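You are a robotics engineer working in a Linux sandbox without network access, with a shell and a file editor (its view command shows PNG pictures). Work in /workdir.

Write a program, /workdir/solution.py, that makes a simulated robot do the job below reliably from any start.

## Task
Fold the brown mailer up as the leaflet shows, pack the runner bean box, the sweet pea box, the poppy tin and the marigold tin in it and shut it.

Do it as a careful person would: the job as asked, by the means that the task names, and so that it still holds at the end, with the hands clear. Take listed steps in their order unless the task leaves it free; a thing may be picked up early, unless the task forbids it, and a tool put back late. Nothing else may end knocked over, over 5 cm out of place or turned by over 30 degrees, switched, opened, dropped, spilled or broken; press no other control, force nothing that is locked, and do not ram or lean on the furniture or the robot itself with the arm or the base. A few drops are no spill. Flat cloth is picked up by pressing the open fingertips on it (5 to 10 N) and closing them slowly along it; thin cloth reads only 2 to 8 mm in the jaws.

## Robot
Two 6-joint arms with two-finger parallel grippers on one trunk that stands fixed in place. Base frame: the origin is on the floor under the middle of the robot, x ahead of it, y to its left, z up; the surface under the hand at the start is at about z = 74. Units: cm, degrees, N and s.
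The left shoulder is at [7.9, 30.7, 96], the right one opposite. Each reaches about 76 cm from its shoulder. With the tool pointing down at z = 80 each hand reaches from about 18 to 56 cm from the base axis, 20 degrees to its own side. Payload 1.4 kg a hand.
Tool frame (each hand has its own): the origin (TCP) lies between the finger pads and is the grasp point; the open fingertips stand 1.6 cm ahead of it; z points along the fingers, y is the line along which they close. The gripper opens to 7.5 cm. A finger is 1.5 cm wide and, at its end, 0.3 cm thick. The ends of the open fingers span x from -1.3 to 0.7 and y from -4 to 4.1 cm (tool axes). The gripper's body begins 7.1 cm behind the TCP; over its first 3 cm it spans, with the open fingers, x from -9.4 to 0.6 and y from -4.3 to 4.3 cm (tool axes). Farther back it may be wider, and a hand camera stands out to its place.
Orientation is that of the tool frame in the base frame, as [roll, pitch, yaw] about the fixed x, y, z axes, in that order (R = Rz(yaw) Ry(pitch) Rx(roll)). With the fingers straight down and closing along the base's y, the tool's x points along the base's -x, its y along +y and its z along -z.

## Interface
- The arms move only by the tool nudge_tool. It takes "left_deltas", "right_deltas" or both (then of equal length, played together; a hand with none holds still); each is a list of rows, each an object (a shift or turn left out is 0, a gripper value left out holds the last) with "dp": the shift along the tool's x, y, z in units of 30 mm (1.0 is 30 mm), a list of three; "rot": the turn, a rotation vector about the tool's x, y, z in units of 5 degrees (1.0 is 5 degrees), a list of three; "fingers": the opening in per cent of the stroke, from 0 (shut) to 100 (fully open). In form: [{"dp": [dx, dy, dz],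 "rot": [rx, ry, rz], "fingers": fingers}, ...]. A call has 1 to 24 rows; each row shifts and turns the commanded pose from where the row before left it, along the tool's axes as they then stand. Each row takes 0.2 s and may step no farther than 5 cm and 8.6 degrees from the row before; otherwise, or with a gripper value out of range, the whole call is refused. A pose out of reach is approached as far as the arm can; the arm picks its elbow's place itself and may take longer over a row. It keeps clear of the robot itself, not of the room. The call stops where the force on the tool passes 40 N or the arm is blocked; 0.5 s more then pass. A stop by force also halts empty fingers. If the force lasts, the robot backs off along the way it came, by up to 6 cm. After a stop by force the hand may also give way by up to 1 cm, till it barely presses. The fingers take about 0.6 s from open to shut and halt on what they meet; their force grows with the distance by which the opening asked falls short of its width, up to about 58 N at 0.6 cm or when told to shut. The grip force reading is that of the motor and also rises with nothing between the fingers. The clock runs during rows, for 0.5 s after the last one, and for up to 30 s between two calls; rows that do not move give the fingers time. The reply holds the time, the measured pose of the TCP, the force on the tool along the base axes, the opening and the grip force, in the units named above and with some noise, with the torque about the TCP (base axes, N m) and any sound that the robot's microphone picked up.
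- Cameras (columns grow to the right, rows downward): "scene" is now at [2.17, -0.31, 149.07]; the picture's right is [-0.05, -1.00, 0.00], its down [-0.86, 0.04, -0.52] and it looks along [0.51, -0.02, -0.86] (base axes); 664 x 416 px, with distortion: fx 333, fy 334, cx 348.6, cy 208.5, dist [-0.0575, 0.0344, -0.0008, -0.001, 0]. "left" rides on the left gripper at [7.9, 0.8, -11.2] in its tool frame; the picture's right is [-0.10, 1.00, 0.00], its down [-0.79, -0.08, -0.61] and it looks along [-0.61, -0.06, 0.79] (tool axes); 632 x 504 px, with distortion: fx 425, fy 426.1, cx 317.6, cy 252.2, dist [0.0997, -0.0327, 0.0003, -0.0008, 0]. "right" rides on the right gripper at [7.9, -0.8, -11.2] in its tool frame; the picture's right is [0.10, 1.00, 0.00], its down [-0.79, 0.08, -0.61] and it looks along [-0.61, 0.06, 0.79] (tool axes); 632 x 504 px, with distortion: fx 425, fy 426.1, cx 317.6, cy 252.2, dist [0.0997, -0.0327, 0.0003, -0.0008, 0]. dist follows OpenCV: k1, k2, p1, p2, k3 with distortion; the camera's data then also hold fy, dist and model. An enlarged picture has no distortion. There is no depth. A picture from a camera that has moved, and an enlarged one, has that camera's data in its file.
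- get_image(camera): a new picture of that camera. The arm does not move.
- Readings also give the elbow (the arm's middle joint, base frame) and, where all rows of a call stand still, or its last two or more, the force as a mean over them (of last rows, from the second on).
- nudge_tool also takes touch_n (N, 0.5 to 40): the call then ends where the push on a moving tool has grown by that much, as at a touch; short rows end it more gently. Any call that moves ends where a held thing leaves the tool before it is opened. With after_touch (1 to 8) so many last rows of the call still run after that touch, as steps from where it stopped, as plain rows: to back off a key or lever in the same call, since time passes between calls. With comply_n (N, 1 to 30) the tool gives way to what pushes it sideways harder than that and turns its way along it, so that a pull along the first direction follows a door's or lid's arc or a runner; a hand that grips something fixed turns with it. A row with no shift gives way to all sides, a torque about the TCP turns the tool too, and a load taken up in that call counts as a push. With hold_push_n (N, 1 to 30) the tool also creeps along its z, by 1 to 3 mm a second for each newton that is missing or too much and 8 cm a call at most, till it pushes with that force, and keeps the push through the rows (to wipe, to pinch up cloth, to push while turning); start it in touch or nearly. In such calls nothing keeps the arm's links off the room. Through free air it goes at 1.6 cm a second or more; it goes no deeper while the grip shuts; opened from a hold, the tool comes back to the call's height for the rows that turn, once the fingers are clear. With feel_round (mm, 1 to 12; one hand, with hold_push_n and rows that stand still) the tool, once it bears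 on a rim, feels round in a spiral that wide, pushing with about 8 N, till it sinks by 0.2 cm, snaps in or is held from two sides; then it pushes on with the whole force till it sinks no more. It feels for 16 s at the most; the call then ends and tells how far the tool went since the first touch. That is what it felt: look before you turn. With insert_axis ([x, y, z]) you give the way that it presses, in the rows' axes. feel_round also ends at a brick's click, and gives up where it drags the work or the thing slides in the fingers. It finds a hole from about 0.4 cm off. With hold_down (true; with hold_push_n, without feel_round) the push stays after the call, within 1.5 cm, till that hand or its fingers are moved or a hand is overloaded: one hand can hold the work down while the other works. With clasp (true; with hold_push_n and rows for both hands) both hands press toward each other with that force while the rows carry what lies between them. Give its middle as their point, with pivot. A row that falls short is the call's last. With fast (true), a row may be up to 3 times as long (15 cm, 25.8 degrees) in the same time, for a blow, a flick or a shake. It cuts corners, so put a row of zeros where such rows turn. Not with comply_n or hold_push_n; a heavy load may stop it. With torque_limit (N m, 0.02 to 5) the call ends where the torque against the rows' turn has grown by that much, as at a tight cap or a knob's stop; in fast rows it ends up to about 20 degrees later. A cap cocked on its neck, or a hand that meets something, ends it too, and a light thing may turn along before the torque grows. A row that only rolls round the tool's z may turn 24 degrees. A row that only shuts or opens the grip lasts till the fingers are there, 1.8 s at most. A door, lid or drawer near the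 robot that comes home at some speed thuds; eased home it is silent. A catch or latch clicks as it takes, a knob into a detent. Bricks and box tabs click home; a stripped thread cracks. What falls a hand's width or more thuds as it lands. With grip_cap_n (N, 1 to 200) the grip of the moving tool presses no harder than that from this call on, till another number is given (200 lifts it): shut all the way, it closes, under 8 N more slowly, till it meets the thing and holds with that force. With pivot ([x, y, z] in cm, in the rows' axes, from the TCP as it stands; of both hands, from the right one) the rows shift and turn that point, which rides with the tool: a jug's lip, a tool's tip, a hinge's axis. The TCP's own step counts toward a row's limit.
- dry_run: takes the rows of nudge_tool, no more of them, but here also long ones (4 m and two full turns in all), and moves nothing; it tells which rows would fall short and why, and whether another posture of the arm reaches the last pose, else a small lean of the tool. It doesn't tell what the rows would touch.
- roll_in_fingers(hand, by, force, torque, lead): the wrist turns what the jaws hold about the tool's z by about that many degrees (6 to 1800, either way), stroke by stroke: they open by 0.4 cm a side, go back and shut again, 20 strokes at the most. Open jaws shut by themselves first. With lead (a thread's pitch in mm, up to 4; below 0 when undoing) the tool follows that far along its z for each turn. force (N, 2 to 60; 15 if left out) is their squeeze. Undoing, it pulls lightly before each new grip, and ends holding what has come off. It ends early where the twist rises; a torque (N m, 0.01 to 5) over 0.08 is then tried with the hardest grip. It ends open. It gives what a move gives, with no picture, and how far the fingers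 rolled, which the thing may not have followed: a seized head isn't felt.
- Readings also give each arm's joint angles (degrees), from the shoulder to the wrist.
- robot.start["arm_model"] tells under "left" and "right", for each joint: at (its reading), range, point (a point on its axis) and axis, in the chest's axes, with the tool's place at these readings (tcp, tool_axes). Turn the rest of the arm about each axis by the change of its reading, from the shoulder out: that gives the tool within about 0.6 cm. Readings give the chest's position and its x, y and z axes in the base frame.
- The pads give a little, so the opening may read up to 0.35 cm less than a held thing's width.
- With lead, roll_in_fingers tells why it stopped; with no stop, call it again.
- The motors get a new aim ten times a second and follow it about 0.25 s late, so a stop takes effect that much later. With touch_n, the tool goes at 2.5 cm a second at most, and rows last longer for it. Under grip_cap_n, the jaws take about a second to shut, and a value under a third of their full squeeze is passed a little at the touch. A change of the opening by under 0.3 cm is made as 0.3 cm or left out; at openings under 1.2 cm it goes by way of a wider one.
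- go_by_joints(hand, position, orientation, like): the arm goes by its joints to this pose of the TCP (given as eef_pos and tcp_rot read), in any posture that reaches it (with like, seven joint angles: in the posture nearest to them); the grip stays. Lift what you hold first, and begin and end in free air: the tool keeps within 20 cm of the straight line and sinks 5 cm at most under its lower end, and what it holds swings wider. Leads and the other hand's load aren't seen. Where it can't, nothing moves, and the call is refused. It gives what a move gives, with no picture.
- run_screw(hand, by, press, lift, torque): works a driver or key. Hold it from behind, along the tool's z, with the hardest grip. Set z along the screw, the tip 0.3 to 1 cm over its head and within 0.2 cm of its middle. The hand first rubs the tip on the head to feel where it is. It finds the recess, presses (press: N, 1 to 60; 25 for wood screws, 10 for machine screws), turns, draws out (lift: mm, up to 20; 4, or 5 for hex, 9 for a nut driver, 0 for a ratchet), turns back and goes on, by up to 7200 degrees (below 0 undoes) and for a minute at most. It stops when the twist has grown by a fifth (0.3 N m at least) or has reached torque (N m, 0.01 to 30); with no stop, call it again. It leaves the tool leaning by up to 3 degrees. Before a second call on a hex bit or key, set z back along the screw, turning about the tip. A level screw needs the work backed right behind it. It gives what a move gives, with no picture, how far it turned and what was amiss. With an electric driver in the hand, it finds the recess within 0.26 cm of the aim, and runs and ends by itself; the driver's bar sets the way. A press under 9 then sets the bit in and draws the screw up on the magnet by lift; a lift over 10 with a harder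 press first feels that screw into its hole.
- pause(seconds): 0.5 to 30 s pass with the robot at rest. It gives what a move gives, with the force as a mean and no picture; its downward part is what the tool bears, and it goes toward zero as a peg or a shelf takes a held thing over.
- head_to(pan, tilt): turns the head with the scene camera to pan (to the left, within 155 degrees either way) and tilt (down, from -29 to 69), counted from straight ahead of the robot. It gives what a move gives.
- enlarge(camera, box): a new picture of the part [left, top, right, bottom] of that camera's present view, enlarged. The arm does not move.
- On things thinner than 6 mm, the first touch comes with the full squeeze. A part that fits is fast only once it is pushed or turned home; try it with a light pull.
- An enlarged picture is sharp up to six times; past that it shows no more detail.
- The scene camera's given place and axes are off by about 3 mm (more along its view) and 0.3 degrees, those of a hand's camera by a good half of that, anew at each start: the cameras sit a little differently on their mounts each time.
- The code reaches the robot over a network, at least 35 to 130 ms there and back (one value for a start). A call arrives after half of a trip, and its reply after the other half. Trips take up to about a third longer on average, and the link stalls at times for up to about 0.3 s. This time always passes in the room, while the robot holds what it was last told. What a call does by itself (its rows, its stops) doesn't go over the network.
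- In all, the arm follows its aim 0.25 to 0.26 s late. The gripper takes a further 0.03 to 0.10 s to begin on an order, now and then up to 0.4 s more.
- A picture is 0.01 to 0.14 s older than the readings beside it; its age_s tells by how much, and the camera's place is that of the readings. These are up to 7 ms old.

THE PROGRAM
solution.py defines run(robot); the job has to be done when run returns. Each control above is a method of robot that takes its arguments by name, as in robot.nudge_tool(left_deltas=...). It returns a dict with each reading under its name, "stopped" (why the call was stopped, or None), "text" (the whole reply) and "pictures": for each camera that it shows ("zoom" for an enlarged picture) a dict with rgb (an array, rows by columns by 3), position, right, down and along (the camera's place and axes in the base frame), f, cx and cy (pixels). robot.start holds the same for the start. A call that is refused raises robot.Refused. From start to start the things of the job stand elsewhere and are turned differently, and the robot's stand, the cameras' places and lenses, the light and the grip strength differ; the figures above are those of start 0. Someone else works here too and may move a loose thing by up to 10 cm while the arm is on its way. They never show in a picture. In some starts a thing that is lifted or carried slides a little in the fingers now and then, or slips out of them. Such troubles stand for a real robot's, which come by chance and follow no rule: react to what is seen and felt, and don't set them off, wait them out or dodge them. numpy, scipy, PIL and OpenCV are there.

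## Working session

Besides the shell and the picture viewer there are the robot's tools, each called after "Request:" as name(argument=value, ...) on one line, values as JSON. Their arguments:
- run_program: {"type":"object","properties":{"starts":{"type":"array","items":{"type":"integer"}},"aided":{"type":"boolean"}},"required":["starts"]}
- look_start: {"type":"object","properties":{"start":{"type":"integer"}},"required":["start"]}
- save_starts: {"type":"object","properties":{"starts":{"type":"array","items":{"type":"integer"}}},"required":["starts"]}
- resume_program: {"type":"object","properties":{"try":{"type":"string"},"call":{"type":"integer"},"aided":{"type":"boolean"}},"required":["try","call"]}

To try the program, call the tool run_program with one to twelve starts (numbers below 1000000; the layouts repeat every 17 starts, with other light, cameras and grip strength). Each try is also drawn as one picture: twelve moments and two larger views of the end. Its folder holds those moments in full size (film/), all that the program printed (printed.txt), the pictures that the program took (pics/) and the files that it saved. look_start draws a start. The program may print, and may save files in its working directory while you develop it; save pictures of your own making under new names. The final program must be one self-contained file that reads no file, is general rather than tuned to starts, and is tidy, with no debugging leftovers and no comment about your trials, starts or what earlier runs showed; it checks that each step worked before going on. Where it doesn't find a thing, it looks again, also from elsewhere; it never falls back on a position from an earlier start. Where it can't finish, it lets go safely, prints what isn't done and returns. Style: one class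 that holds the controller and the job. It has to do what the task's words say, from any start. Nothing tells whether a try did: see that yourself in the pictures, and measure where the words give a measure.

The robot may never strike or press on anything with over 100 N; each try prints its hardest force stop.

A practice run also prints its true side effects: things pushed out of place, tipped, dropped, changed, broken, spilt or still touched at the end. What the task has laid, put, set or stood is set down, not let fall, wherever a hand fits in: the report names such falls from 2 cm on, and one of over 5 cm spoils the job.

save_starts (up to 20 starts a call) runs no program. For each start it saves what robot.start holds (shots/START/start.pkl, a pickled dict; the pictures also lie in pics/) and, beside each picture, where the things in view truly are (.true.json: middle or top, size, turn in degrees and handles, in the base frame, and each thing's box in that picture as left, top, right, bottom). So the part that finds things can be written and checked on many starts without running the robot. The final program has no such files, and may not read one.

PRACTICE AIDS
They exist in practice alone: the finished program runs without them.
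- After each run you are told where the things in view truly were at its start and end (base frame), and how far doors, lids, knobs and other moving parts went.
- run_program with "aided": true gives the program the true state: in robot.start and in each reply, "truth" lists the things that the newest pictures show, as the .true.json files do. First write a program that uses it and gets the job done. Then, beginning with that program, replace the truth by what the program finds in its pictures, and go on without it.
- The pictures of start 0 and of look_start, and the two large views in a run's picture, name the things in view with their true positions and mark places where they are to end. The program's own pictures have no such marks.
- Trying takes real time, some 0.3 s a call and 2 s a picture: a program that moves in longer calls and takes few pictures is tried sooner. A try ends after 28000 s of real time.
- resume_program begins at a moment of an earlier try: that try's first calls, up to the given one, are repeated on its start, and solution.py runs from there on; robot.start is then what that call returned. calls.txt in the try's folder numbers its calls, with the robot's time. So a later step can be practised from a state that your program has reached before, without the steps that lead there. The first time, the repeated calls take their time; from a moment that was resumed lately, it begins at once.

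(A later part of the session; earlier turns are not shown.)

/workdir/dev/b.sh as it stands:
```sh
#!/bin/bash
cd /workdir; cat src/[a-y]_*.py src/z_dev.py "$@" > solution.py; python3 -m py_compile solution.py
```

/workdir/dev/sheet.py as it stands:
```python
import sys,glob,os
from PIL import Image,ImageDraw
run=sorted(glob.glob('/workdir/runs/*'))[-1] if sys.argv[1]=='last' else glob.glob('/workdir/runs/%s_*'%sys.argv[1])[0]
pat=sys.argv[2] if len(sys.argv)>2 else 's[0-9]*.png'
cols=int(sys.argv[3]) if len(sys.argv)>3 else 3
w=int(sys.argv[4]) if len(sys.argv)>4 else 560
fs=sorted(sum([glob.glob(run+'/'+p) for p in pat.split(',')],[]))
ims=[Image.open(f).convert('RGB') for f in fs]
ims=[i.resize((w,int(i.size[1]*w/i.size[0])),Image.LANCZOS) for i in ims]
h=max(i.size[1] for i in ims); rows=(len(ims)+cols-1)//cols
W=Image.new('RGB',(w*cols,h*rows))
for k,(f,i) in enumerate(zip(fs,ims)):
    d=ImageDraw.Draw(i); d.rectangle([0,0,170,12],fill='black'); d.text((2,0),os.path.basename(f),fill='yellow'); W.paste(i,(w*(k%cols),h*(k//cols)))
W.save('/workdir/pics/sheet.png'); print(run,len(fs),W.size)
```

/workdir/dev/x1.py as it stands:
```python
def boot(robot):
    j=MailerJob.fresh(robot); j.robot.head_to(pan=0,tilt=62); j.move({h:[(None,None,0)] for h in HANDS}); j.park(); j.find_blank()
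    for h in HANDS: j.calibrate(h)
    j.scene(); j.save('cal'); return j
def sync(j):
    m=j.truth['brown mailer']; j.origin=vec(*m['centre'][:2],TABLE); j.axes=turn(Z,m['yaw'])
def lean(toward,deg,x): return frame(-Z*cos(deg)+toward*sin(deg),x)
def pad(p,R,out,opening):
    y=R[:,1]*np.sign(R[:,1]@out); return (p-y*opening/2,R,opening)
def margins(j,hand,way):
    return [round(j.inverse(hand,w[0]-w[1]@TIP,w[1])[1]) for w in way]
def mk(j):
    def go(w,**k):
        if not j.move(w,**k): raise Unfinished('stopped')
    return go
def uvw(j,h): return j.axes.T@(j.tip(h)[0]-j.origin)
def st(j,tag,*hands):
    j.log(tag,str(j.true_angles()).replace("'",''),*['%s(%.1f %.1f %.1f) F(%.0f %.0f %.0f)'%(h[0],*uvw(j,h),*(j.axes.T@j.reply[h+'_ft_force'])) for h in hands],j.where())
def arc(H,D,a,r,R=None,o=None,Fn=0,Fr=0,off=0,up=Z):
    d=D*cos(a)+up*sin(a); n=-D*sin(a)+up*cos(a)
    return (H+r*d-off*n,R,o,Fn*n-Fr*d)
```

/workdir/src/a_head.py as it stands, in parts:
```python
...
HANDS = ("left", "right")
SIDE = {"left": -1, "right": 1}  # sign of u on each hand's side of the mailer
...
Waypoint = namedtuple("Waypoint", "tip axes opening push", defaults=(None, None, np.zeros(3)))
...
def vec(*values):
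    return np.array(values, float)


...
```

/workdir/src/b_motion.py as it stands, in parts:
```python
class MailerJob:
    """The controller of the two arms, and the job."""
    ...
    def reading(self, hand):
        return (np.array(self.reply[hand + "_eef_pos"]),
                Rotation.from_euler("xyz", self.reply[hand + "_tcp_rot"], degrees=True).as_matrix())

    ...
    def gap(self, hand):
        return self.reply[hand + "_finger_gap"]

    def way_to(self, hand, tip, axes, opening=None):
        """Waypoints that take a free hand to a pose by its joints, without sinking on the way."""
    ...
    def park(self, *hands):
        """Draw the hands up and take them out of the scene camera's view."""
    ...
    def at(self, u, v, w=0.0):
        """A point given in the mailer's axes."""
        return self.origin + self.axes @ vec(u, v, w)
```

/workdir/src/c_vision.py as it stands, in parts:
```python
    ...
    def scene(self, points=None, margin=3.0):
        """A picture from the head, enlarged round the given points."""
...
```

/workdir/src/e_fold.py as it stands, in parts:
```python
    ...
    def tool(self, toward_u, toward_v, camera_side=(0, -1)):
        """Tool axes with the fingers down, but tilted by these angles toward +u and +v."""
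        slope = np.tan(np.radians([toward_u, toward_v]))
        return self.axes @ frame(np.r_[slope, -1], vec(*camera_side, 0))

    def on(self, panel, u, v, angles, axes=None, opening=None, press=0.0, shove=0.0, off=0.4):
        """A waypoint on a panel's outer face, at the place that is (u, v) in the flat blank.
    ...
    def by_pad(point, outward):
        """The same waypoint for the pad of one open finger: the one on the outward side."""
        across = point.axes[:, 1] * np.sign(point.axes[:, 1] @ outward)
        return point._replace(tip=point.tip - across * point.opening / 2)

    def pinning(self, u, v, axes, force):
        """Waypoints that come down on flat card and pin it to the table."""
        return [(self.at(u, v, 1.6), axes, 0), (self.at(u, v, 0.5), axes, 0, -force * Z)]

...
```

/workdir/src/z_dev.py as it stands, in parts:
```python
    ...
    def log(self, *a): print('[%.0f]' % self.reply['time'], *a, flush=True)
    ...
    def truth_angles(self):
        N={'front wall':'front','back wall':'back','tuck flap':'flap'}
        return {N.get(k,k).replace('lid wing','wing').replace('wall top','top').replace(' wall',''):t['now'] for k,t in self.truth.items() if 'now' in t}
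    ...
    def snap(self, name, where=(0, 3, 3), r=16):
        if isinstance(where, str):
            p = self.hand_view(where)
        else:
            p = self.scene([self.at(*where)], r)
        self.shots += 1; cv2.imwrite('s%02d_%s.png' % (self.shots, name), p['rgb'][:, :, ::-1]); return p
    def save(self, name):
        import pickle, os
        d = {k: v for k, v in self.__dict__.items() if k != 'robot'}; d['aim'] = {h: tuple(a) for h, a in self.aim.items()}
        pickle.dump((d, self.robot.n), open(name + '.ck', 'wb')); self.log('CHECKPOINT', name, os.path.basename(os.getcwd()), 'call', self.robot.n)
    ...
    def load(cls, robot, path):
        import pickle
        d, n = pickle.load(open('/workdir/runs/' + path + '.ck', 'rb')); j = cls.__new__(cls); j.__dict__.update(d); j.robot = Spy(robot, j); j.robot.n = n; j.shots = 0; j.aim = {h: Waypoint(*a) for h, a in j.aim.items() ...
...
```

```bash
cd /workdir && cat >> src/e_fold.py <<'EOF'

    def pin_floor(self, hand, u, force=16):
        """Reach into the mailer and pin its floor."""
        axes = self.tool(-30 * SIDE[hand], 22)
        self.go({hand: self.way_to(hand, self.at(u, 0, 1.6) - 10 * axes[:, 2], axes, 0)
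                 + self.pinning(u, 0, axes, force)})

    def unpin(self, hand):
        tip, axes = self.aim[hand][:2]
        self.go({hand: [(tip, axes), (tip - 12 * axes[:, 2], axes)]})

    def fold_ears(self, hand):
        """Bend both ears of one side well past square, so that they stay turned in."""
        side = SIDE[hand]
        # The ear's angle, and how far the hand leans out and toward the robot there.
        leans = {"back": ([0, 60, 90, 145], [50, 45, 40, 25], [0, 15, 28, 38]),
                 "front": ([0, 60, 90, 145], [15, 30, 35, 38], [32, 20, 10, 0])}
        for ear, v in (("back", 8.2), ("front", -8.2)):
            name, (stages, out, back) = f"{hand} {ear} ear", leans[ear]

            def behind(angle, press=0.0, u=13.8):
                axes = self.tool(-side * np.interp(angle, stages, out), np.interp(angle, stages, back))
                return self.on(name, side * u, v, {name: angle}, axes, 0, press)

            first = behind(-22, u=19) if ear == "back" else behind(-25)
            self.go({hand: self.way_to(hand, first.tip + 8 * Z, first.axes, 0) + [first, behind(-25)]})
            self.go({hand: [behind(a, min(a / 10, 2.3)) for a in (0, 25, 50, 75, 100, 125, 148)]}, step=1.5)
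            self.st(name, hand)
            self.go({hand: [behind(a) for a in (135, 115, 95, 75, 60)]}, step=1)
            self.go({hand: [(self.at(side * 16, np.sign(v) * 3, 7), None)]})
            self.st("free")
EOF
cat > dev/e18.py <<'EOF'
def run(robot):
    j=MailerJob.load(robot,'035_start3/B'); j.astray=True
    j.command['left']=j.reading('left'); j.aim['left']=Waypoint(*j.tip('left')); j.go({'left':[(j.aim['left'].tip+vec(0,8,0),None)]}); j.park()
    j.scene(); j.sync()
    for h,o in (HANDS[::-1],HANDS):
        j.pin_floor(o,2*SIDE[o]); j.fold_ears(h); j.unpin(o); j.park(); j.snap('ears',(0,3,6),18); j.st('done'); j.sync()
    j.save('ears')
EOF
dev/b.sh dev/x1.py dev/e18.py
```

```text
(no output)
```

Request:
resume_program(try="035_start3", call=71, aided=true)

```text
start 3: the program ran to its end; ended at 204 s after 31 calls; force stops 0; side effects: none; picture: runs/036_start3/film.png
truly, at the start (base frame, cm): brown mailer middle [42.8, -4.8, 74.1], turned 15.0 degrees; runner bean box middle [44.5, 31.6, 75.0], turned -125.0 degrees; brown mailer inside top [42.7, -4.4, 74.3], turned 15.0 degrees; sweet pea box middle [24.1, 35.1, 74.9], turned -125.0 degrees; poppy tin middle [36.2, -25.3, 74.8], turned 72.0 degrees; marigold tin middle [29.0, -36.9, 74.8], turned 46.0 degrees; brown mailer left lid wing middle [27.8, 8.9, 74.1], turned to 0.0 degrees (shut 90.0, open 0.0); brown mailer lid middle [38.5, 11.6, 74.1], turned to -0.0 degrees (shut 90.0, open 0.0); brown mailer tuck flap middle [36.5, 19.4, 74.1], turned to -0.0 degrees (shut 90.0, open 0.0); brown mailer left front ear middle [33.1, -16.0, 74.1], turned to -0.0 degrees (shut 90.0, open 0.0); brown mailer left wall top middle [27.1, -8.9, 74.1], turned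 to 0.0 degrees (shut 90.0, open 0.0); brown mailer left outer wall middle [30.2, -8.1, 74.1], turned to -0.0 degrees (shut 90.0, open 0.0); brown mailer left inner wall middle [24.0, -9.7, 74.1], turned to 0.0 degrees (shut 90.0, open 0.0); brown mailer left back ear middle [28.8, 0.2, 74.1], turned to 0.0 degrees (shut 90.0, open 0.0); brown mailer back wall middle [40.6, 3.5, 74.1], turned to -0.0 degrees (shut 90.0, open 0.0); brown mailer right lid wing middle [49.2, 14.5, 74.1], turned to 0.0 degrees (shut 90.0, open 0.0)
truly, at the end (base frame, cm): brown mailer middle [42.4, 0.1, 74.1], turned -88.0 degrees; runner bean box middle [44.5, 31.6, 75.0], turned -125.0 degrees; brown mailer inside top [42.8, 0.1, 74.3], turned -88.0 degrees; sweet pea box middle [24.1, 35.1, 74.9], turned -125.0 degrees; poppy tin middle [34.7, -25.5, 74.8], turned 91.0 degrees; marigold tin middle [29.0, -36.9, 74.8], turned 46.0 degrees; brown mailer left inner wall middle [41.7, 19.5, 74.2], turned to 0.0 degrees (shut 90.0, open 0.0); brown mailer right inner wall middle [43.2, -19.3, 74.2], turned to 0.0 degrees (shut 90.0, open 0.0); brown mailer left wall top middle [41.8, 16.3, 74.2], turned to -0.0 degrees (shut 90.0, open 0.0); brown mailer right wall top middle [43.1, -16.2, 74.2], turned to 0.3 degrees (shut 90.0, open 0.0); brown mailer left outer wall middle [41.9, 13.1, 74.2], turned to 0.0 degrees (shut 90.0, open 0.0); brown mailer right front ear middle [38.7, -10.1, 77.5], turned to 85.0 degrees (shut 90.0, open 0.0); brown mailer right outer wall middle [43.0, -12.9, 74.2], turned to 0.0 degrees (shut 90.0, open 0.0); brown mailer left front ear middle [37.9, 9.8, 77.5], turned to 86.0 degrees (shut 90.0, open 0.0); brown mailer left lid wing middle [52.0, 11.4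, 84.7], turned to 18.2 degrees (shut 90.0, open 0.0); brown mailer left back ear middle [46.7, 10.6, 77.7], turned to 76.1 degrees (shut 90.0, open 0.0)
truly, parts that move: brown mailer left lid wing turns from 90 (shut) to 0 (open) degrees: 0 at the start, 0 to 41.1 on the way, 18.2 at the end; brown mailer lid turns from 90 (shut) to 0 (open) degrees: -0 at the start, -0 to 1 on the way, 0.6 at the end; brown mailer tuck flap turns from 90 (shut) to 0 (open) degrees: -0 at the start, -3.8 to 0.5 on the way, -1.2 at the end; brown mailer left front ear turns from 90 (shut) to 0 (open) degrees: -0 at the start, -0.6 to 169.3 on the way, 86 at the end; brown mailer left wall top turns from 90 (shut) to 0 (open) degrees: 0 at the start, 0 to 0 on the way, -0 at the end; brown mailer left outer wall turns from 90 (shut) to 0 (open) degrees: -0 at the start, -0 to 0.1 on the way, 0 at the end; brown mailer left inner wall turns from 90 (shut) to 0 (open) degrees: 0 at the start, 0 to 0 on the way, 0 at the end; brown mailer left back ear turns from 90 (shut) to 0 (open) degrees: 0 at the start, -1.1 to 150.8 on the way, 76.1 at the end
[153] right back ear {bw:65 fw:84 rbe:146} r(6.1 4.6 4.2) F(1 -0 1) box 0.0 0.0 0.1/0
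[156] free {bw:65 fw:84 rbe:74} box 0.0 0.0 0.1/0
[163] right front ear {bw:65 fw:69 rbe:74 rfe:166} r(6.4 -4.2 3.1) F(2 -3 2) box -0.4 0.6 0.1/3
[166] free {bw:65 fw:69 rbe:74 rfe:85} box -0.4 0.6 0.1/3
[173] done {llw:18 rfe:85} box -0.2 0.7 0.1/3
[184] left back ear {llw:18 lbe:151 bw:64 fw:71 rbe:74 rfe:85} l(-6.3 4.9 4.0) F(-1 0 2) box 0.0 0.0 0.1/-1
[188] free {llw:18 lbe:76 bw:64 fw:71 rbe:74 rfe:85} box 0.0 0.0 0.1/-1
[194] left front ear {lfe:169 lbe:76 bw:64 fw:72 rbe:74 rfe:85} l(-6.3 -5.0 3.4) F(-1 -1 -0) box 0.0 0.0 0.1/-1
[197] free {lfe:86 lbe:76 bw:64 fw:72 rbe:74 rfe:85} box 0.0 0.0 0.1/-1
[204] done {llw:18 lfe:86 lbe:76 rfe:85} box -0.1 0.0 0.1/-1
[204] CHECKPOINT ears 036_start3 call 102
```

```bash
cd /workdir && python3 dev/sheet.py last 's0*.png' 2 700
```

```text
/workdir/runs/036_start3 2 (1400, 437)
```

View /workdir/pics/sheet.png

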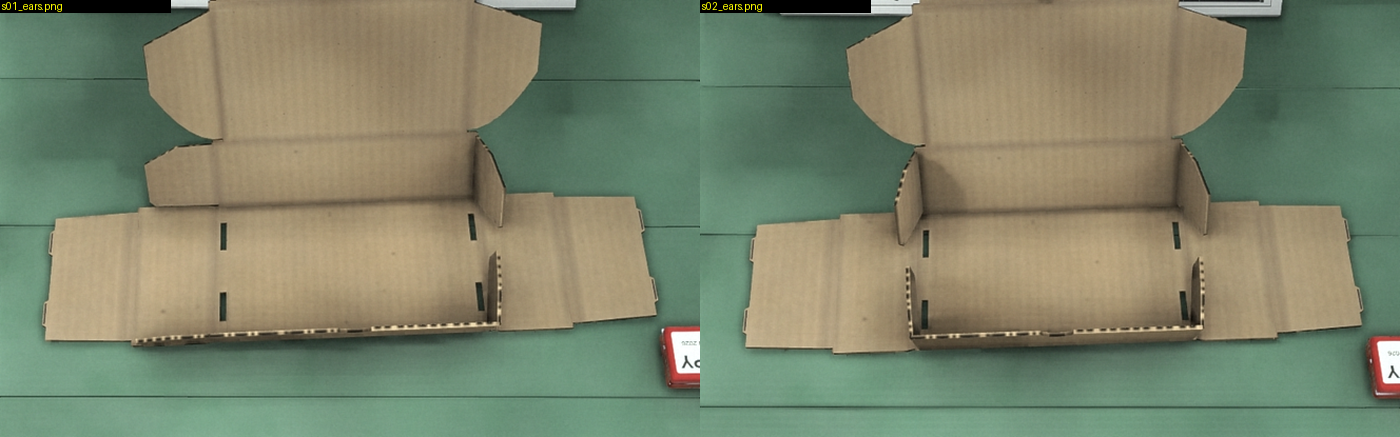

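```bash
cd /workdir && cat >> src/e_fold.py <<'EOF'

    def lift_side(self, hand):
        """Take a side's flat strip up by its end, with the friction of a pad, and crease it."""
        side = SIDE[hand]
        axes = self.tool(-8 * side, 15)

        def edge(angle, radius=12.0, lift=0.0, shove=0.0):
            point = self.on(f"{hand} outer", side * (10.08 + radius), 0, {f"{hand} outer": angle},
                            axes, 7.5, lift, shove, off=0.14)
            return self.by_pad(point._replace(tip=point.tip - 0.5 * Z * min(1, angle / 12)),
                               side * self.axes[:, 0])

        self.go({hand: self.way_to(hand, *edge(30, 16)[:3]) + [edge(6, 13.4), edge(0, 13.1, -3)]})
        self.go({hand: [edge(0, 12, -3, 6)]}, step=1)
        self.go({hand: [edge(a, 12, 1.6, n) for a, n in ((6, 6), (14, 5.5), (25, 4), (40, 2), (55, 1), (70, 1))]}, step=1.5)
        self.st("lifted", hand)
        self.go({hand: [edge(55), edge(40), edge(28, 12.6), edge(22, 15)]}, step=1.5)
        self.st("let go", hand)

    def roll_side(self, hand):
        side = SIDE[hand]
        inward = -side * self.axes[:, 0]

        def behind(outer, bend, lean, opening, press=0.0, u=20.1, off=0.4):
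            angles = {f"{hand} outer": outer, f"{hand} top": bend / 2, f"{hand} inner": bend / 2}
            return self.by_pad(self.on(f"{hand} inner", side * u, 0, angles,
                                       self.tool(-side * lean, 22), opening, press, off=off), inward)

        self.go({hand: [(self.at(side * 26, 0, 9), None, 7.5), (self.at(side * 26, 0, 9), self.tool(-side * 45, 22), 0),
                        behind(8, 0, 45, 0, u=24), behind(20, 0, 45, 0, u=21, off=1.5)]})
        self.go({hand: [behind(45, 0, 45, 0, 1.5, 20.8, 1.4), behind(70, 0, 40, 0, 2, off=0.8), behind(90, 0, 30, 0, 2)]}, step=1.5)
        self.st("up", hand)
        for b, lean, opening, press in ((0, 30, 7.5, 3), (40, 30, 7.5, 5), (80, 25, 7.5, 5), (110, 18, 7, 5),
                                        (135, 8, 5, 5), (160, 0, 2.6, 3), (180, 0, 1.0, 0)):
            self.go({hand: [behind(90, b, lean, opening, press, off=0.15)]}, step=1)
            self.st("bend %d" % b, hand)
            if b in (80, 135, 180): self.snap("b%d" % b, (side * 9, 0, 4), 9)
EOF
cat > dev/e19.py <<'EOF'
def run(robot):
    j=MailerJob.load(robot,'036_start3/ears')
    j.pin_floor('left',1,18); j.lift_side('right'); j.save('lifted'); j.roll_side('right')
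    j.go({'right':[(None,None,0)]},grip_cap_n=25); j.st('pinched','right'); j.log(j.gap('right'))
    j.go({'right':[(None,None,3),(None,None,3)]},grip_cap_n=200); j.st('open','right')
    j.snap('end',(9,0,4),9)
EOF
dev/b.sh dev/x1.py dev/e19.py
```

```text
(no output)
```

Request:
resume_program(try="036_start3", call=102, aided=true)

```text
start 3: the program ran to its end; ended at 237 s after 20 calls; force stops 0; side effects: seed mailer is still touched; picture: runs/037_start3/film.png
truly, at the start (base frame, cm): brown mailer middle [42.8, -4.8, 74.1], turned 15.0 degrees; runner bean box middle [44.5, 31.6, 75.0], turned -125.0 degrees; brown mailer inside top [42.7, -4.4, 74.3], turned 15.0 degrees; sweet pea box middle [24.1, 35.1, 74.9], turned -125.0 degrees; poppy tin middle [36.2, -25.3, 74.8], turned 72.0 degrees; marigold tin middle [29.0, -36.9, 74.8], turned 46.0 degrees; brown mailer left lid wing middle [27.8, 8.9, 74.1], turned to 0.0 degrees (shut 90.0, open 0.0); brown mailer lid middle [38.5, 11.6, 74.1], turned to -0.0 degrees (shut 90.0, open 0.0); brown mailer tuck flap middle [36.5, 19.4, 74.1], turned to -0.0 degrees (shut 90.0, open 0.0); brown mailer left front ear middle [33.1, -16.0, 74.1], turned to -0.0 degrees (shut 90.0, open 0.0); brown mailer left wall top middle [27.1, -8.9, 74.1], turned to 0.0 degrees (shut 90.0, open 0.0); brown mailer left outer wall middle [30.2, -8.1, 74.1], turned to -0.0 degrees (shut 90.0, open 0.0); brown mailer left inner wall middle [24.0, -9.7, 74.1], turned to 0.0 degrees (shut 90.0, open 0.0); brown mailer left back ear middle [28.8, 0.2, 74.1], turned to 0.0 degrees (shut 90.0, open 0.0); brown mailer back wall middle [40.6, 3.5, 74.1], turned to -0.0 degrees (shut 90.0, open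 0.0); brown mailer right lid wing middle [49.2, 14.5, 74.1], turned to 0.0 degrees (shut 90.0, open 0.0)
truly, at the end (base frame, cm): brown mailer middle [42.5, 0.1, 74.1], turned -88.0 degrees; runner bean box middle [44.5, 31.6, 75.0], turned -125.0 degrees; brown mailer inside top [42.9, 0.1, 74.3], turned -88.0 degrees; sweet pea box middle [24.1, 35.1, 74.9], turned -125.0 degrees; poppy tin middle [34.7, -25.5, 74.8], turned 91.0 degrees; marigold tin middle [29.0, -36.9, 74.8], turned 46.0 degrees; brown mailer right front ear middle [38.8, -10.1, 77.5], turned to 84.8 degrees (shut 90.0, open 0.0); brown mailer right outer wall middle [43.0, -12.9, 74.2], turned to 0.9 degrees (shut 90.0, open 0.0); brown mailer front wall middle [36.0, -0.2, 76.9], turned to 72.5 degrees (shut 90.0, open 0.0); brown mailer right back ear middle [47.6, -10.2, 77.7], turned to 73.9 degrees (shut 90.0, open 0.0); brown mailer right wall top middle [43.1, -16.2, 74.2], turned to 0.0 degrees (shut 90.0, open 0.0); brown mailer back wall middle [49.4, 0.3, 76.8], turned to 64.1 degrees (shut 90.0, open 0.0); brown mailer left front ear middle [38.0, 9.8, 77.5], turned to 85.9 degrees (shut 90.0, open 0.0); brown mailer right inner wall middle [43.2, -19.3, 74.3], turned to 0.2 degrees (shut 90.0, open 0.0); brown mailer left back ear middle [46.7, 10.6, 77.7], turned to 76.1 degrees (shut 90.0, open 0.0); brown mailer left outer wall middle [41.9, 13.0, 74.2], turned to 0.0 degrees (shut 90.0, open 0.0)
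truly, parts that move: brown mailer left lid wing turns from 90 (shut) to 0 (open) degrees: 0 at the start, 0 to 18.2 on the way, 18.2 at the end; brown mailer lid turns from 90 (shut) to 0 (open) degrees: -0 at the start, -0 to 0.9 on the way, 0.6 at the end; brown mailer tuck flap turns from 90 (shut) to 0 (open) degrees: -0 at the start, -1.2 to -0 on the way, -1.2 at the end; brown mailer left front ear turns from 90 (shut) to 0 (open) degrees: -0 at the start, -0.6 to 169.3 on the way, 85.9 at the end; brown mailer left wall top turns from 90 (shut) to 0 (open) degrees: 0 at the start, 0 to 0 on the way, -0 at the end; brown mailer left outer wall turns from 90 (shut) to 0 (open) degrees: -0 at the start, -0 to 0.1 on the way, 0 at the end; brown mailer left inner wall turns from 90 (shut) to 0 (open) degrees: 0 at the start, 0 to 0 on the way, 0 at the end; brown mailer left back ear turns from 90 (shut) to 0 (open) degrees: 0 at the start, -1.1 to 150.8 on the way, 76.1 at the end
[217] lifted {lfe:86 lbe:76 bw:64 fw:72 rbe:74 rfe:85} r(9.5 -0.0 11.5) F(2 -3 -1) box 0.0 0.1 0.1/0
[220] let go {lfe:86 lbe:76 bw:64 fw:72 rbe:74 rfe:85} r(20.2 -0.1 5.6) F(0 -3 1) box 0.0 0.1 0.1/0
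[220] CHECKPOINT lifted 037_start3 call 107
[225] up {lfe:86 lbe:76 bw:64 fw:72 rbe:74 rfe:85} r(9.4 -0.3 10.3) F(0 -2 0) box 0.0 0.1 0.1/0
[227] bend 0 {lfe:86 lbe:76 bw:64 fw:72 rbe:74 rfe:85} r(11.8 -0.1 9.0) F(-1 2 0) box 0.0 0.1 0.1/0
[228] bend 40 {lfe:86 lbe:76 bw:64 fw:72 rbe:74 rfe:85} r(9.8 -1.1 7.2) F(0 -0 1) box 0.0 0.1 0.1/0
[229] bend 80 {lfe:86 lbe:76 bw:64 fw:72 rbe:74 rfe:85} r(10.3 -1.5 4.0) F(0 2 -1) box 0.0 0.1 0.1/0
[230] bend 110 {lfe:86 lbe:76 bw:64 fw:72 rbe:74 rfe:85} r(11.6 -1.6 2.2) F(-1 0 1) box 0.0 0.1 0.1/0
[231] bend 135 {lfe:86 lbe:76 bw:64 fw:72 rbe:74 rfe:85} r(12.5 -1.4 1.8) F(2 -2 0) box 0.0 0.1 0.1/0
[233] bend 160 {lfe:86 lbe:76 bw:64 fw:73 rbe:74 rfe:71} r(11.6 -0.6 2.1) F(-0 -1 -0) box 0.0 0.1 0.1/0
[234] bend 180 {lfe:86 lbe:76 bw:64 fw:73 rbe:74 rfe:82} r(10.1 -0.1 2.3) F(0 1 -0) box 0.0 0.1 0.1/0
[235] pinched {lfe:86 lbe:76 bw:64 fw:72 rbe:74 rfe:88} r(9.9 -0.1 2.3) F(3 -4 -0) box 0.0 0.1 0.1/0
[235] 0.22
[237] open {lfe:86 lbe:76 bw:64 fw:72 rbe:74 rfe:85} r(9.9 -0.0 2.4) F(1 -1 1) box 0.0 0.1 0.1/0
```

```bash
cd /workdir && python3 dev/sheet.py last 'film/*.png' 4 400; ls runs/037_start3/film; cat runs/037_start3/calls.txt | tail -22 | head -8
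```

```text
/workdir/runs/037_start3 12 (1600, 750)
00_136s.png
01_146s.png
02_155s.png
03_155s.png
04_165s.png
05_177s.png
06_188s.png
07_200s.png
08_212s.png
09_212s.png
10_225s.png
11_237s.png
101 203.9 s nudge_tool
102 204.0 s enlarge
103 209.4 s nudge_tool
104 212.4 s nudge_tool
105 213.4 s nudge_tool
106 216.9 s nudge_tool
107 219.5 s nudge_tool
108 222.3 s nudge_tool
```

View /workdir/pics/sheet.png

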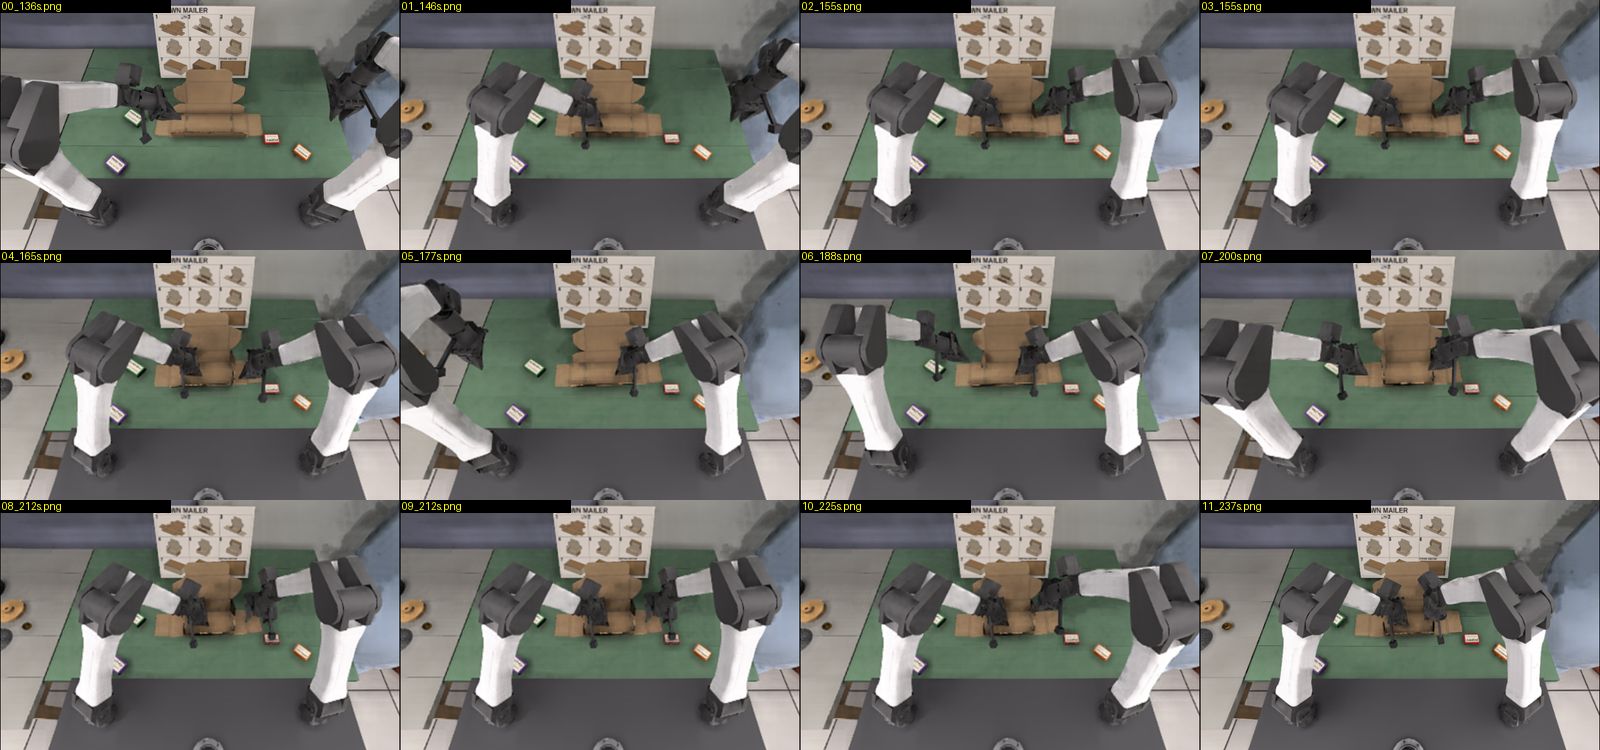

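```bash
cd /workdir && cat > dev/e20.py <<'EOF'
def run(robot):
    j=MailerJob.load(robot,'036_start3/ears'); j.robot.n=102
    j.pin_floor('left',1,18); hand='right'; side=1
    first=True
    for lat,tilt,N,step in [(15,8,6,1.5),(0,8,6,1.5),(0,8,4,1.5),(0,8,9,1.5),(0,8,12,1.5),(0,3,4,1.5),(0,3,6,1.5),(0,3,9,1.5),(0,3,12,1.5),(0,15,6,1.5),(0,15,9,1.5),(0,-3,6,1.5),(0,-3,9,1.5),(0,3,6,.3),(0,3,9,.3),(15,3,9,1.5),(-4,3,6,1.5),(5,3,6,1.5)]:
        axes=j.tool(-tilt*side,lat)
        def edge(angle, radius=12.0, lift=0.0, shove=0.0):
            point = j.on(f"{hand} outer", side * (10.08 + radius), 0, {f"{hand} outer": angle}, axes, 7.5, lift, shove, off=0.14)
            return j.by_pad(point, side * j.axes[:, 0])
        def P():
            t,R=j.tip(hand); y=R[:,1]*np.sign(R[:,1]@j.axes[:,0]); return '(%.2f %.2f) Fu%.0f'%(*(j.axes.T@(t+y*j.gap(hand)/2-j.origin))[[0,2]],j.axes[:,0]@j.reply[hand+'_ft_force'])
        j.go({hand:(j.way_to(hand, *edge(30, 16)[:3]) if first else [])+[edge(6,13.4),edge(0,13.1,-3)]}); a=P(); first=False
        j.go({hand:[edge(0,12,-2,N)]},step=1); b=P()
        j.go({hand:[edge(10,12,1.6,N)]},step=step); c=P(); A=j.truth_angles()
        j.log(lat,tilt,N,step,a,b,c,[round(A['right '+k]) for k in ('outer','top','inner')])
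        j.go({hand:[edge(3,12.3),edge(6,14)]},step=1)
EOF
dev/b.sh dev/x1.py dev/e20.py
```

```text
(no output)
```

Request:
resume_program(try="036_start3", call=102, aided=true)

```text
start 3: the program ran to its end; ended at 307 s after 73 calls; force stops 0; side effects: seed mailer is still touched; picture: runs/038_start3/film.png
truly, at the start (base frame, cm): brown mailer middle [42.8, -4.8, 74.1], turned 15.0 degrees; runner bean box middle [44.5, 31.6, 75.0], turned -125.0 degrees; brown mailer inside top [42.7, -4.4, 74.3], turned 15.0 degrees; sweet pea box middle [24.1, 35.1, 74.9], turned -125.0 degrees; poppy tin middle [36.2, -25.3, 74.8], turned 72.0 degrees; marigold tin middle [29.0, -36.9, 74.8], turned 46.0 degrees; brown mailer left lid wing middle [27.8, 8.9, 74.1], turned to 0.0 degrees (shut 90.0, open 0.0); brown mailer lid middle [38.5, 11.6, 74.1], turned to -0.0 degrees (shut 90.0, open 0.0); brown mailer tuck flap middle [36.5, 19.4, 74.1], turned to -0.0 degrees (shut 90.0, open 0.0); brown mailer left front ear middle [33.1, -16.0, 74.1], turned to -0.0 degrees (shut 90.0, open 0.0); brown mailer left wall top middle [27.1, -8.9, 74.1], turned to 0.0 degrees (shut 90.0, open 0.0); brown mailer left outer wall middle [30.2, -8.1, 74.1], turned to -0.0 degrees (shut 90.0, open 0.0); brown mailer left inner wall middle [24.0, -9.7, 74.1], turned to 0.0 degrees (shut 90.0, open 0.0); brown mailer left back ear middle [28.8, 0.2, 74.1], turned to 0.0 degrees (shut 90.0, open 0.0); brown mailer back wall middle [40.6, 3.5, 74.1], turned to -0.0 degrees (shut 90.0, open 0.0); brown mailer right lid wing middle [49.2, 14.5, 74.1], turned to 0.0 degrees (shut 90.0, open 0.0)
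truly, at the end (base frame, cm): brown mailer middle [42.5, 0.1, 74.1], turned -88.0 degrees; runner bean box middle [44.5, 31.6, 75.0], turned -125.0 degrees; brown mailer inside top [42.9, 0.1, 74.3], turned -88.0 degrees; sweet pea box middle [24.1, 35.1, 74.9], turned -125.0 degrees; poppy tin middle [34.7, -25.5, 74.8], turned 91.0 degrees; marigold tin middle [29.0, -36.9, 74.8], turned 46.0 degrees; brown mailer right inner wall middle [43.3, -19.3, 74.3], turned to 1.1 degrees (shut 90.0, open 0.0); brown mailer right wall top middle [43.2, -16.2, 74.2], turned to 1.0 degrees (shut 90.0, open 0.0); brown mailer front wall middle [36.0, -0.2, 76.9], turned to 72.5 degrees (shut 90.0, open 0.0); brown mailer right outer wall middle [43.0, -12.9, 74.2], turned to 0.4 degrees (shut 90.0, open 0.0); brown mailer back wall middle [49.5, 0.4, 76.7], turned to 62.8 degrees (shut 90.0, open 0.0); brown mailer left front ear middle [38.0, 9.8, 77.5], turned to 85.9 degrees (shut 90.0, open 0.0); brown mailer right front ear middle [38.8, -10.1, 77.5], turned to 84.8 degrees (shut 90.0, open 0.0); brown mailer right back ear middle [47.7, -10.2, 77.7], turned to 74.0 degrees (shut 90.0, open 0.0); brown mailer left back ear middle [46.8, 10.6, 77.7], turned to 76.1 degrees (shut 90.0, open 0.0); brown mailer left outer wall middle [42.0, 13.1, 74.2], turned to 0.0 degrees (shut 90.0, open 0.0)
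truly, parts that move: brown mailer left lid wing turns from 90 (shut) to 0 (open) degrees: 0 at the start, 0 to 18.2 on the way, 18.2 at the end; brown mailer lid turns from 90 (shut) to 0 (open) degrees: -0 at the start, -0 to 0.6 on the way, 0.6 at the end; brown mailer tuck flap turns from 90 (shut) to 0 (open) degrees: -0 at the start, -0 to -0 on the way, -0 at the end; brown mailer left front ear turns from 90 (shut) to 0 (open) degrees: -0 at the start, -0 to 86 on the way, 85.9 at the end; brown mailer left wall top turns from 90 (shut) to 0 (open) degrees: 0 at the start, 0 to 0 on the way, -0 at the end; brown mailer left outer wall turns from 90 (shut) to 0 (open) degrees: -0 at the start, -0 to -0 on the way, 0 at the end; brown mailer left inner wall turns from 90 (shut) to 0 (open) degrees: 0 at the start, 0 to 0 on the way, 0 at the end; brown mailer left back ear turns from 90 (shut) to 0 (open) degrees: 0 at the start, 0 to 76.1 on the way, 76.1 at the end
[215] 15 8 6 1.5 (23.28 0.19) Fu1 (21.92 0.24) Fu6 (21.75 1.87) Fu7 [3, 5, 4]
[220] 0 8 6 1.5 (23.56 -0.04) Fu-1 (21.80 -0.02) Fu9 (21.57 2.00) Fu6 [5, 7, 6]
[225] 0 8 4 1.5 (23.28 -0.02) Fu1 (21.90 0.03) Fu6 (21.70 1.94) Fu4 [5, 5, 5]
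[230] 0 8 9 1.5 (23.64 -0.03) Fu-1 (21.76 0.06) Fu9 (21.38 2.01) Fu10 [0, 11, 11]
[235] 0 8 12 1.5 (23.50 -0.05) Fu1 (21.62 0.07) Fu13 (21.30 1.94) Fu12 [0, 10, 11]
[240] 0 3 4 1.5 (23.31 -0.06) Fu-0 (21.89 -0.06) Fu5 (21.74 1.73) Fu4 [6, 4, 4]
[245] 0 3 6 1.5 (23.43 -0.07) Fu-0 (21.83 -0.02) Fu7 (21.69 1.68) Fu6 [3, 6, 5]
[250] 0 3 9 1.5 (23.50 -0.05) Fu1 (21.71 -0.02) Fu12 (21.50 1.80) Fu9 [2, 8, 8]
[256] 0 3 12 1.5 (23.35 -0.04) Fu2 (21.63 -0.00) Fu13 (21.21 2.06) Fu11 [0, 12, 12]
[261] 0 15 6 1.5 (23.52 0.05) Fu-0 (21.83 0.06) Fu7 (21.65 1.93) Fu6 [5, 6, 5]
[267] 0 15 9 1.5 (23.57 -0.01) Fu0 (21.71 0.11) Fu11 (21.46 1.84) Fu8 [1, 9, 9]
[272] 0 -3 6 1.5 (23.10 0.56) Fu3 (21.76 0.42) Fu9 (18.73 1.57) Fu-1 [0, 1, 1]
[277] 0 -3 9 1.5 (23.29 0.61) Fu3 (18.65 0.23) Fu4 (16.81 1.49) Fu-0 [0, 0, 0]
[283] 0 3 6 0.3 (23.30 -0.09) Fu0 (21.82 -0.00) Fu5 (21.66 1.96) Fu6 [4, 6, 6]
[289] 0 3 9 0.3 (23.49 -0.06) Fu1 (21.72 0.03) Fu9 (21.42 1.89) Fu9 [0, 10, 11]
[295] 15 3 9 1.5 (23.31 0.16) Fu-1 (21.74 0.18) Fu11 (21.51 2.03) Fu9 [2, 8, 8]
[300] -4 3 6 1.5 (23.36 -0.02) Fu1 (21.82 0.05) Fu7 (21.59 2.01) Fu6 [4, 7, 7]
[306] 5 3 6 1.5 (23.43 0.04) Fu1 (21.86 0.07) Fu7 (21.62 2.00) Fu6 [4, 7, 6]
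```

```bash
cd /workdir && python3 - <<'EOF'
s=open('src/e_fold.py').read()
i=s.index('    def lift_side(')
s=s[:i]+'''    def on_inner(self, hand, outer, bend, u, *more, **named):
        """A waypoint on a side's inner wall, with the outer wall up and the two bent so far."""
        angles = {f"{hand} outer": outer, f"{hand} top": bend / 2, f"{hand} inner": bend / 2}
        return self.on(f"{hand} inner", SIDE[hand] * u, 0, angles, *more, **named)

    def curl_side(self, hand):
        """Bend the end of a side's flat strip up, by the friction of a pad on its edge."""
        side = SIDE[hand]
        axes = self.tool(-9 * side, 0)

        def edge(bend, u=22.1, lift=0.0, shove=0.0):
            return self.by_pad(self.on_inner(hand, 0, bend, u, axes, 7.5, lift, shove, off=0.14),
                               side * self.axes[:, 0])

        self.go({hand: self.way_to(hand, *edge(60, 27)[:3]) + [edge(12, 23.6), edge(0, 23.2, -3)]})
        self.go({hand: [edge(0, 22.1, -2, 8)]}, step=1)
        self.go({hand: [edge(b, 22, 2.5, n) for b, n in ((12, 8), (25, 8), (40, 7), (55, 6), (75, 5))]}, step=1.5)
        self.st("lifted", hand)
        self.go({hand: [edge(58, 22, 0, 2), edge(42), edge(28, 22.7), edge(25, 25)]}, step=1.5)
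        self.st("let go", hand)

    def roll_side(self, hand):
        side = SIDE[hand]
        inward = -side * self.axes[:, 0]

        def behind(outer, bend, lean, opening, press=0.0, u=20.1, off=0.2):
            return self.by_pad(self.on_inner(hand, outer, bend, u, self.tool(-side * lean, 22),
                                             opening, press, off=off), inward)

        low = self.tool(-side * 48, 10)
        self.go({hand: [(self.at(side * 24, 0, 8), None, 7.5), (self.at(side * 24, 0, 8), low, 0),
                        (self.at(side * 23, 0, 0.9), low), (self.at(side * 20.3, 0, 0.9), low)]})
        self.go({hand: [behind(0, 35, 48, 0, 1), behind(20, 35, 45, 0, 2), behind(45, 35, 40, 0, 2),
                        behind(70, 35, 35, 0, 2), behind(90, 35, 30, 0, 2)]}, step=1.5)
        self.st("up", hand)
        for b, lean, opening, press in ((45, 30, 7.5, 4), (80, 25, 7.5, 5), (110, 18, 7, 5),
                                        (135, 8, 5, 5), (160, 0, 2.6, 3), (180, 0, 1.0, 0)):
            self.go({hand: [behind(90, b, lean, opening, press)]}, step=1)
            self.st("bend %d" % b, hand)
            if b in (80, 135, 180): self.snap("b%d" % b, (side * 9, 0, 4), 9)
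'''
open('src/e_fold.py','w').write(s)
EOF
sed -i 's/lift_side/curl_side/' dev/e19.py
dev/b.sh dev/x1.py dev/e19.py
```

```text
(no output)
```

Request:
resume_program(try="036_start3", call=102, aided=true)

```text
start 3: the program ran to its end; ended at 234 s after 19 calls; force stops 0; side effects: seed mailer is still touched; seed mailer right side is still touched; seed mailer right inner is still touched; picture: runs/039_start3/film.png
truly, at the start (base frame, cm): brown mailer middle [42.8, -4.8, 74.1], turned 15.0 degrees; runner bean box middle [44.5, 31.6, 75.0], turned -125.0 degrees; brown mailer inside top [42.7, -4.4, 74.3], turned 15.0 degrees; sweet pea box middle [24.1, 35.1, 74.9], turned -125.0 degrees; poppy tin middle [36.2, -25.3, 74.8], turned 72.0 degrees; marigold tin middle [29.0, -36.9, 74.8], turned 46.0 degrees; brown mailer left lid wing middle [27.8, 8.9, 74.1], turned to 0.0 degrees (shut 90.0, open 0.0); brown mailer lid middle [38.5, 11.6, 74.1], turned to -0.0 degrees (shut 90.0, open 0.0); brown mailer tuck flap middle [36.5, 19.4, 74.1], turned to -0.0 degrees (shut 90.0, open 0.0); brown mailer left front ear middle [33.1, -16.0, 74.1], turned to -0.0 degrees (shut 90.0, open 0.0); brown mailer left wall top middle [27.1, -8.9, 74.1], turned to 0.0 degrees (shut 90.0, open 0.0); brown mailer left outer wall middle [30.2, -8.1, 74.1], turned to -0.0 degrees (shut 90.0, open 0.0); brown mailer left inner wall middle [24.0, -9.7, 74.1], turned to 0.0 degrees (shut 90.0, open 0.0); brown mailer left back ear middle [28.8, 0.2, 74.1], turned to 0.0 degrees (shut 90.0, open 0.0); brown mailer back wall middle [40.6, 3.5, 74.1], turned to -0.0 degrees (shut 90.0, open 0.0); brown mailer right lid wing middle [49.2,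 14.5, 74.1], turned to 0.0 degrees (shut 90.0, open 0.0)
truly, at the end (base frame, cm): brown mailer middle [42.5, 0.0, 74.1], turned -88.0 degrees; runner bean box middle [44.5, 31.6, 75.0], turned -125.0 degrees; brown mailer inside top [42.9, 0.1, 74.3], turned -88.0 degrees; sweet pea box middle [24.1, 35.1, 74.9], turned -125.0 degrees; poppy tin middle [34.7, -25.5, 74.8], turned 91.0 degrees; marigold tin middle [29.0, -36.9, 74.8], turned 46.0 degrees; brown mailer right wall top middle [42.9, -10.0, 80.3], turned to 21.0 degrees (shut 90.0, open 0.0); brown mailer right inner wall middle [42.8, -7.6, 78.8], turned to 109.1 degrees (shut 90.0, open 0.0); brown mailer right outer wall middle [42.9, -10.1, 77.1], turned to 89.5 degrees (shut 90.0, open 0.0); brown mailer right front ear middle [38.8, -9.9, 77.5], turned to 89.7 degrees (shut 90.0, open 0.0); brown mailer front wall middle [36.0, -0.2, 76.9], turned to 72.6 degrees (shut 90.0, open 0.0); brown mailer back wall middle [49.4, 0.3, 76.8], turned to 64.6 degrees (shut 90.0, open 0.0); brown mailer left front ear middle [38.0, 9.8, 77.5], turned to 85.9 degrees (shut 90.0, open 0.0); brown mailer left outer wall middle [41.9, 13.0, 74.2], turned to 0.0 degrees (shut 90.0, open 0.0); brown mailer right lid wing middle [53.4, -10.6, 84.5], turned to 0.0 degrees (shut 90.0, open 0.0); brown mailer lid middle [52.9, 0.5, 84.4], turned to 0.6 degrees (shut 90.0, open 0.0)
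truly, parts that move: brown mailer left lid wing turns from 90 (shut) to 0 (open) degrees: 0 at the start, 0 to 18.2 on the way, 18.2 at the end; brown mailer lid turns from 90 (shut) to 0 (open) degrees: -0 at the start, -0 to 0.6 on the way, 0.6 at the end; brown mailer tuck flap turns from 90 (shut) to 0 (open) degrees: -0 at the start, -0 to -0 on the way, -0 at the end; brown mailer left front ear turns from 90 (shut) to 0 (open) degrees: -0 at the start, -0 to 86 on the way, 85.9 at the end; brown mailer left wall top turns from 90 (shut) to 0 (open) degrees: 0 at the start, 0 to 0 on the way, -0 at the end; brown mailer left outer wall turns from 90 (shut) to 0 (open) degrees: -0 at the start, -0 to -0 on the way, 0 at the end; brown mailer left inner wall turns from 90 (shut) to 0 (open) degrees: 0 at the start, 0 to 0 on the way, 0 at the end; brown mailer left back ear turns from 90 (shut) to 0 (open) degrees: 0 at the start, 0 to 76.1 on the way, 76.1 at the end
[216] lifted {lfe:86 lbe:76 bw:64 fw:72 rbe:74 rwt:20 riw:39 rfe:85} r(15.4 -0.0 5.6) F(5 1 4) box 0.0 0.1 0.1/0
[218] let go {lfe:86 lbe:76 bw:64 fw:72 rbe:74 rwt:5 riw:14 rfe:85} r(20.6 -0.0 4.0) F(-0 -0 -1) box 0.0 0.1 0.1/0
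[218] CHECKPOINT lifted 039_start3 call 107
[224] up {lfe:86 lbe:76 bw:64 fw:72 rbe:94 row:92 rwt:13 riw:26 rfe:94} r(7.8 -0.3 9.5) F(3 -5 0) box 0.0 0.1 0.1/0
[226] bend 45 {lfe:86 lbe:76 bw:64 fw:73 rbe:96 row:93 rwt:18 riw:34 rfe:98} r(9.4 -0.2 7.6) F(-1 -2 3) box 0.0 0.1 0.1/0
[227] bend 80 {lfe:86 lbe:76 bw:64 fw:73 rbe:95 row:92 rwt:25 riw:64 rfe:95} r(9.4 -0.5 5.1) F(-0 -0 3) box 0.0 0.1 0.1/0
[229] bend 110 {lfe:86 lbe:76 bw:64 fw:73 rbe:89 row:88 rwt:16 riw:105 rfe:89} r(10.3 -0.4 3.9) F(-0 -1 2) box 0.0 0.1 0.1/0
[230] bend 135 {lfe:86 lbe:76 bw:64 fw:73 rbe:89 row:90 rwt:15 riw:112 rfe:90} r(9.6 -0.1 4.2) F(-1 -6 8) box 0.0 0.1 0.1/0
[231] bend 160 {lfe:86 lbe:76 bw:64 fw:73 rbe:90 row:90 rwt:18 riw:113 rfe:90} r(8.9 -0.0 4.3) F(1 -3 8) box 0.1 0.1 0.1/0
[232] bend 180 {lfe:86 lbe:76 bw:64 fw:73 rbe:90 row:90 rwt:19 riw:112 rfe:90} r(8.6 -0.1 4.3) F(3 -5 10) box 0.1 0.1 0.1/0
[233] pinched {lfe:86 lbe:76 bw:64 fw:73 rbe:90 row:90 rwt:20 riw:111 rfe:90} r(8.7 -0.1 4.3) F(1 -2 10) box 0.1 0.1 0.1/0
[233] 3.22
[234] open {lfe:86 lbe:76 bw:65 fw:73 rbe:89 row:90 rwt:21 riw:109 rfe:90} r(8.7 -0.1 4.4) F(3 -5 12) box 0.1 0.1 0.1/0
```

```bash
cd /workdir && python3 dev/sheet.py last 's0*.png' 2 700
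```

```text
/workdir/runs/039_start3 4 (1400, 874)
```

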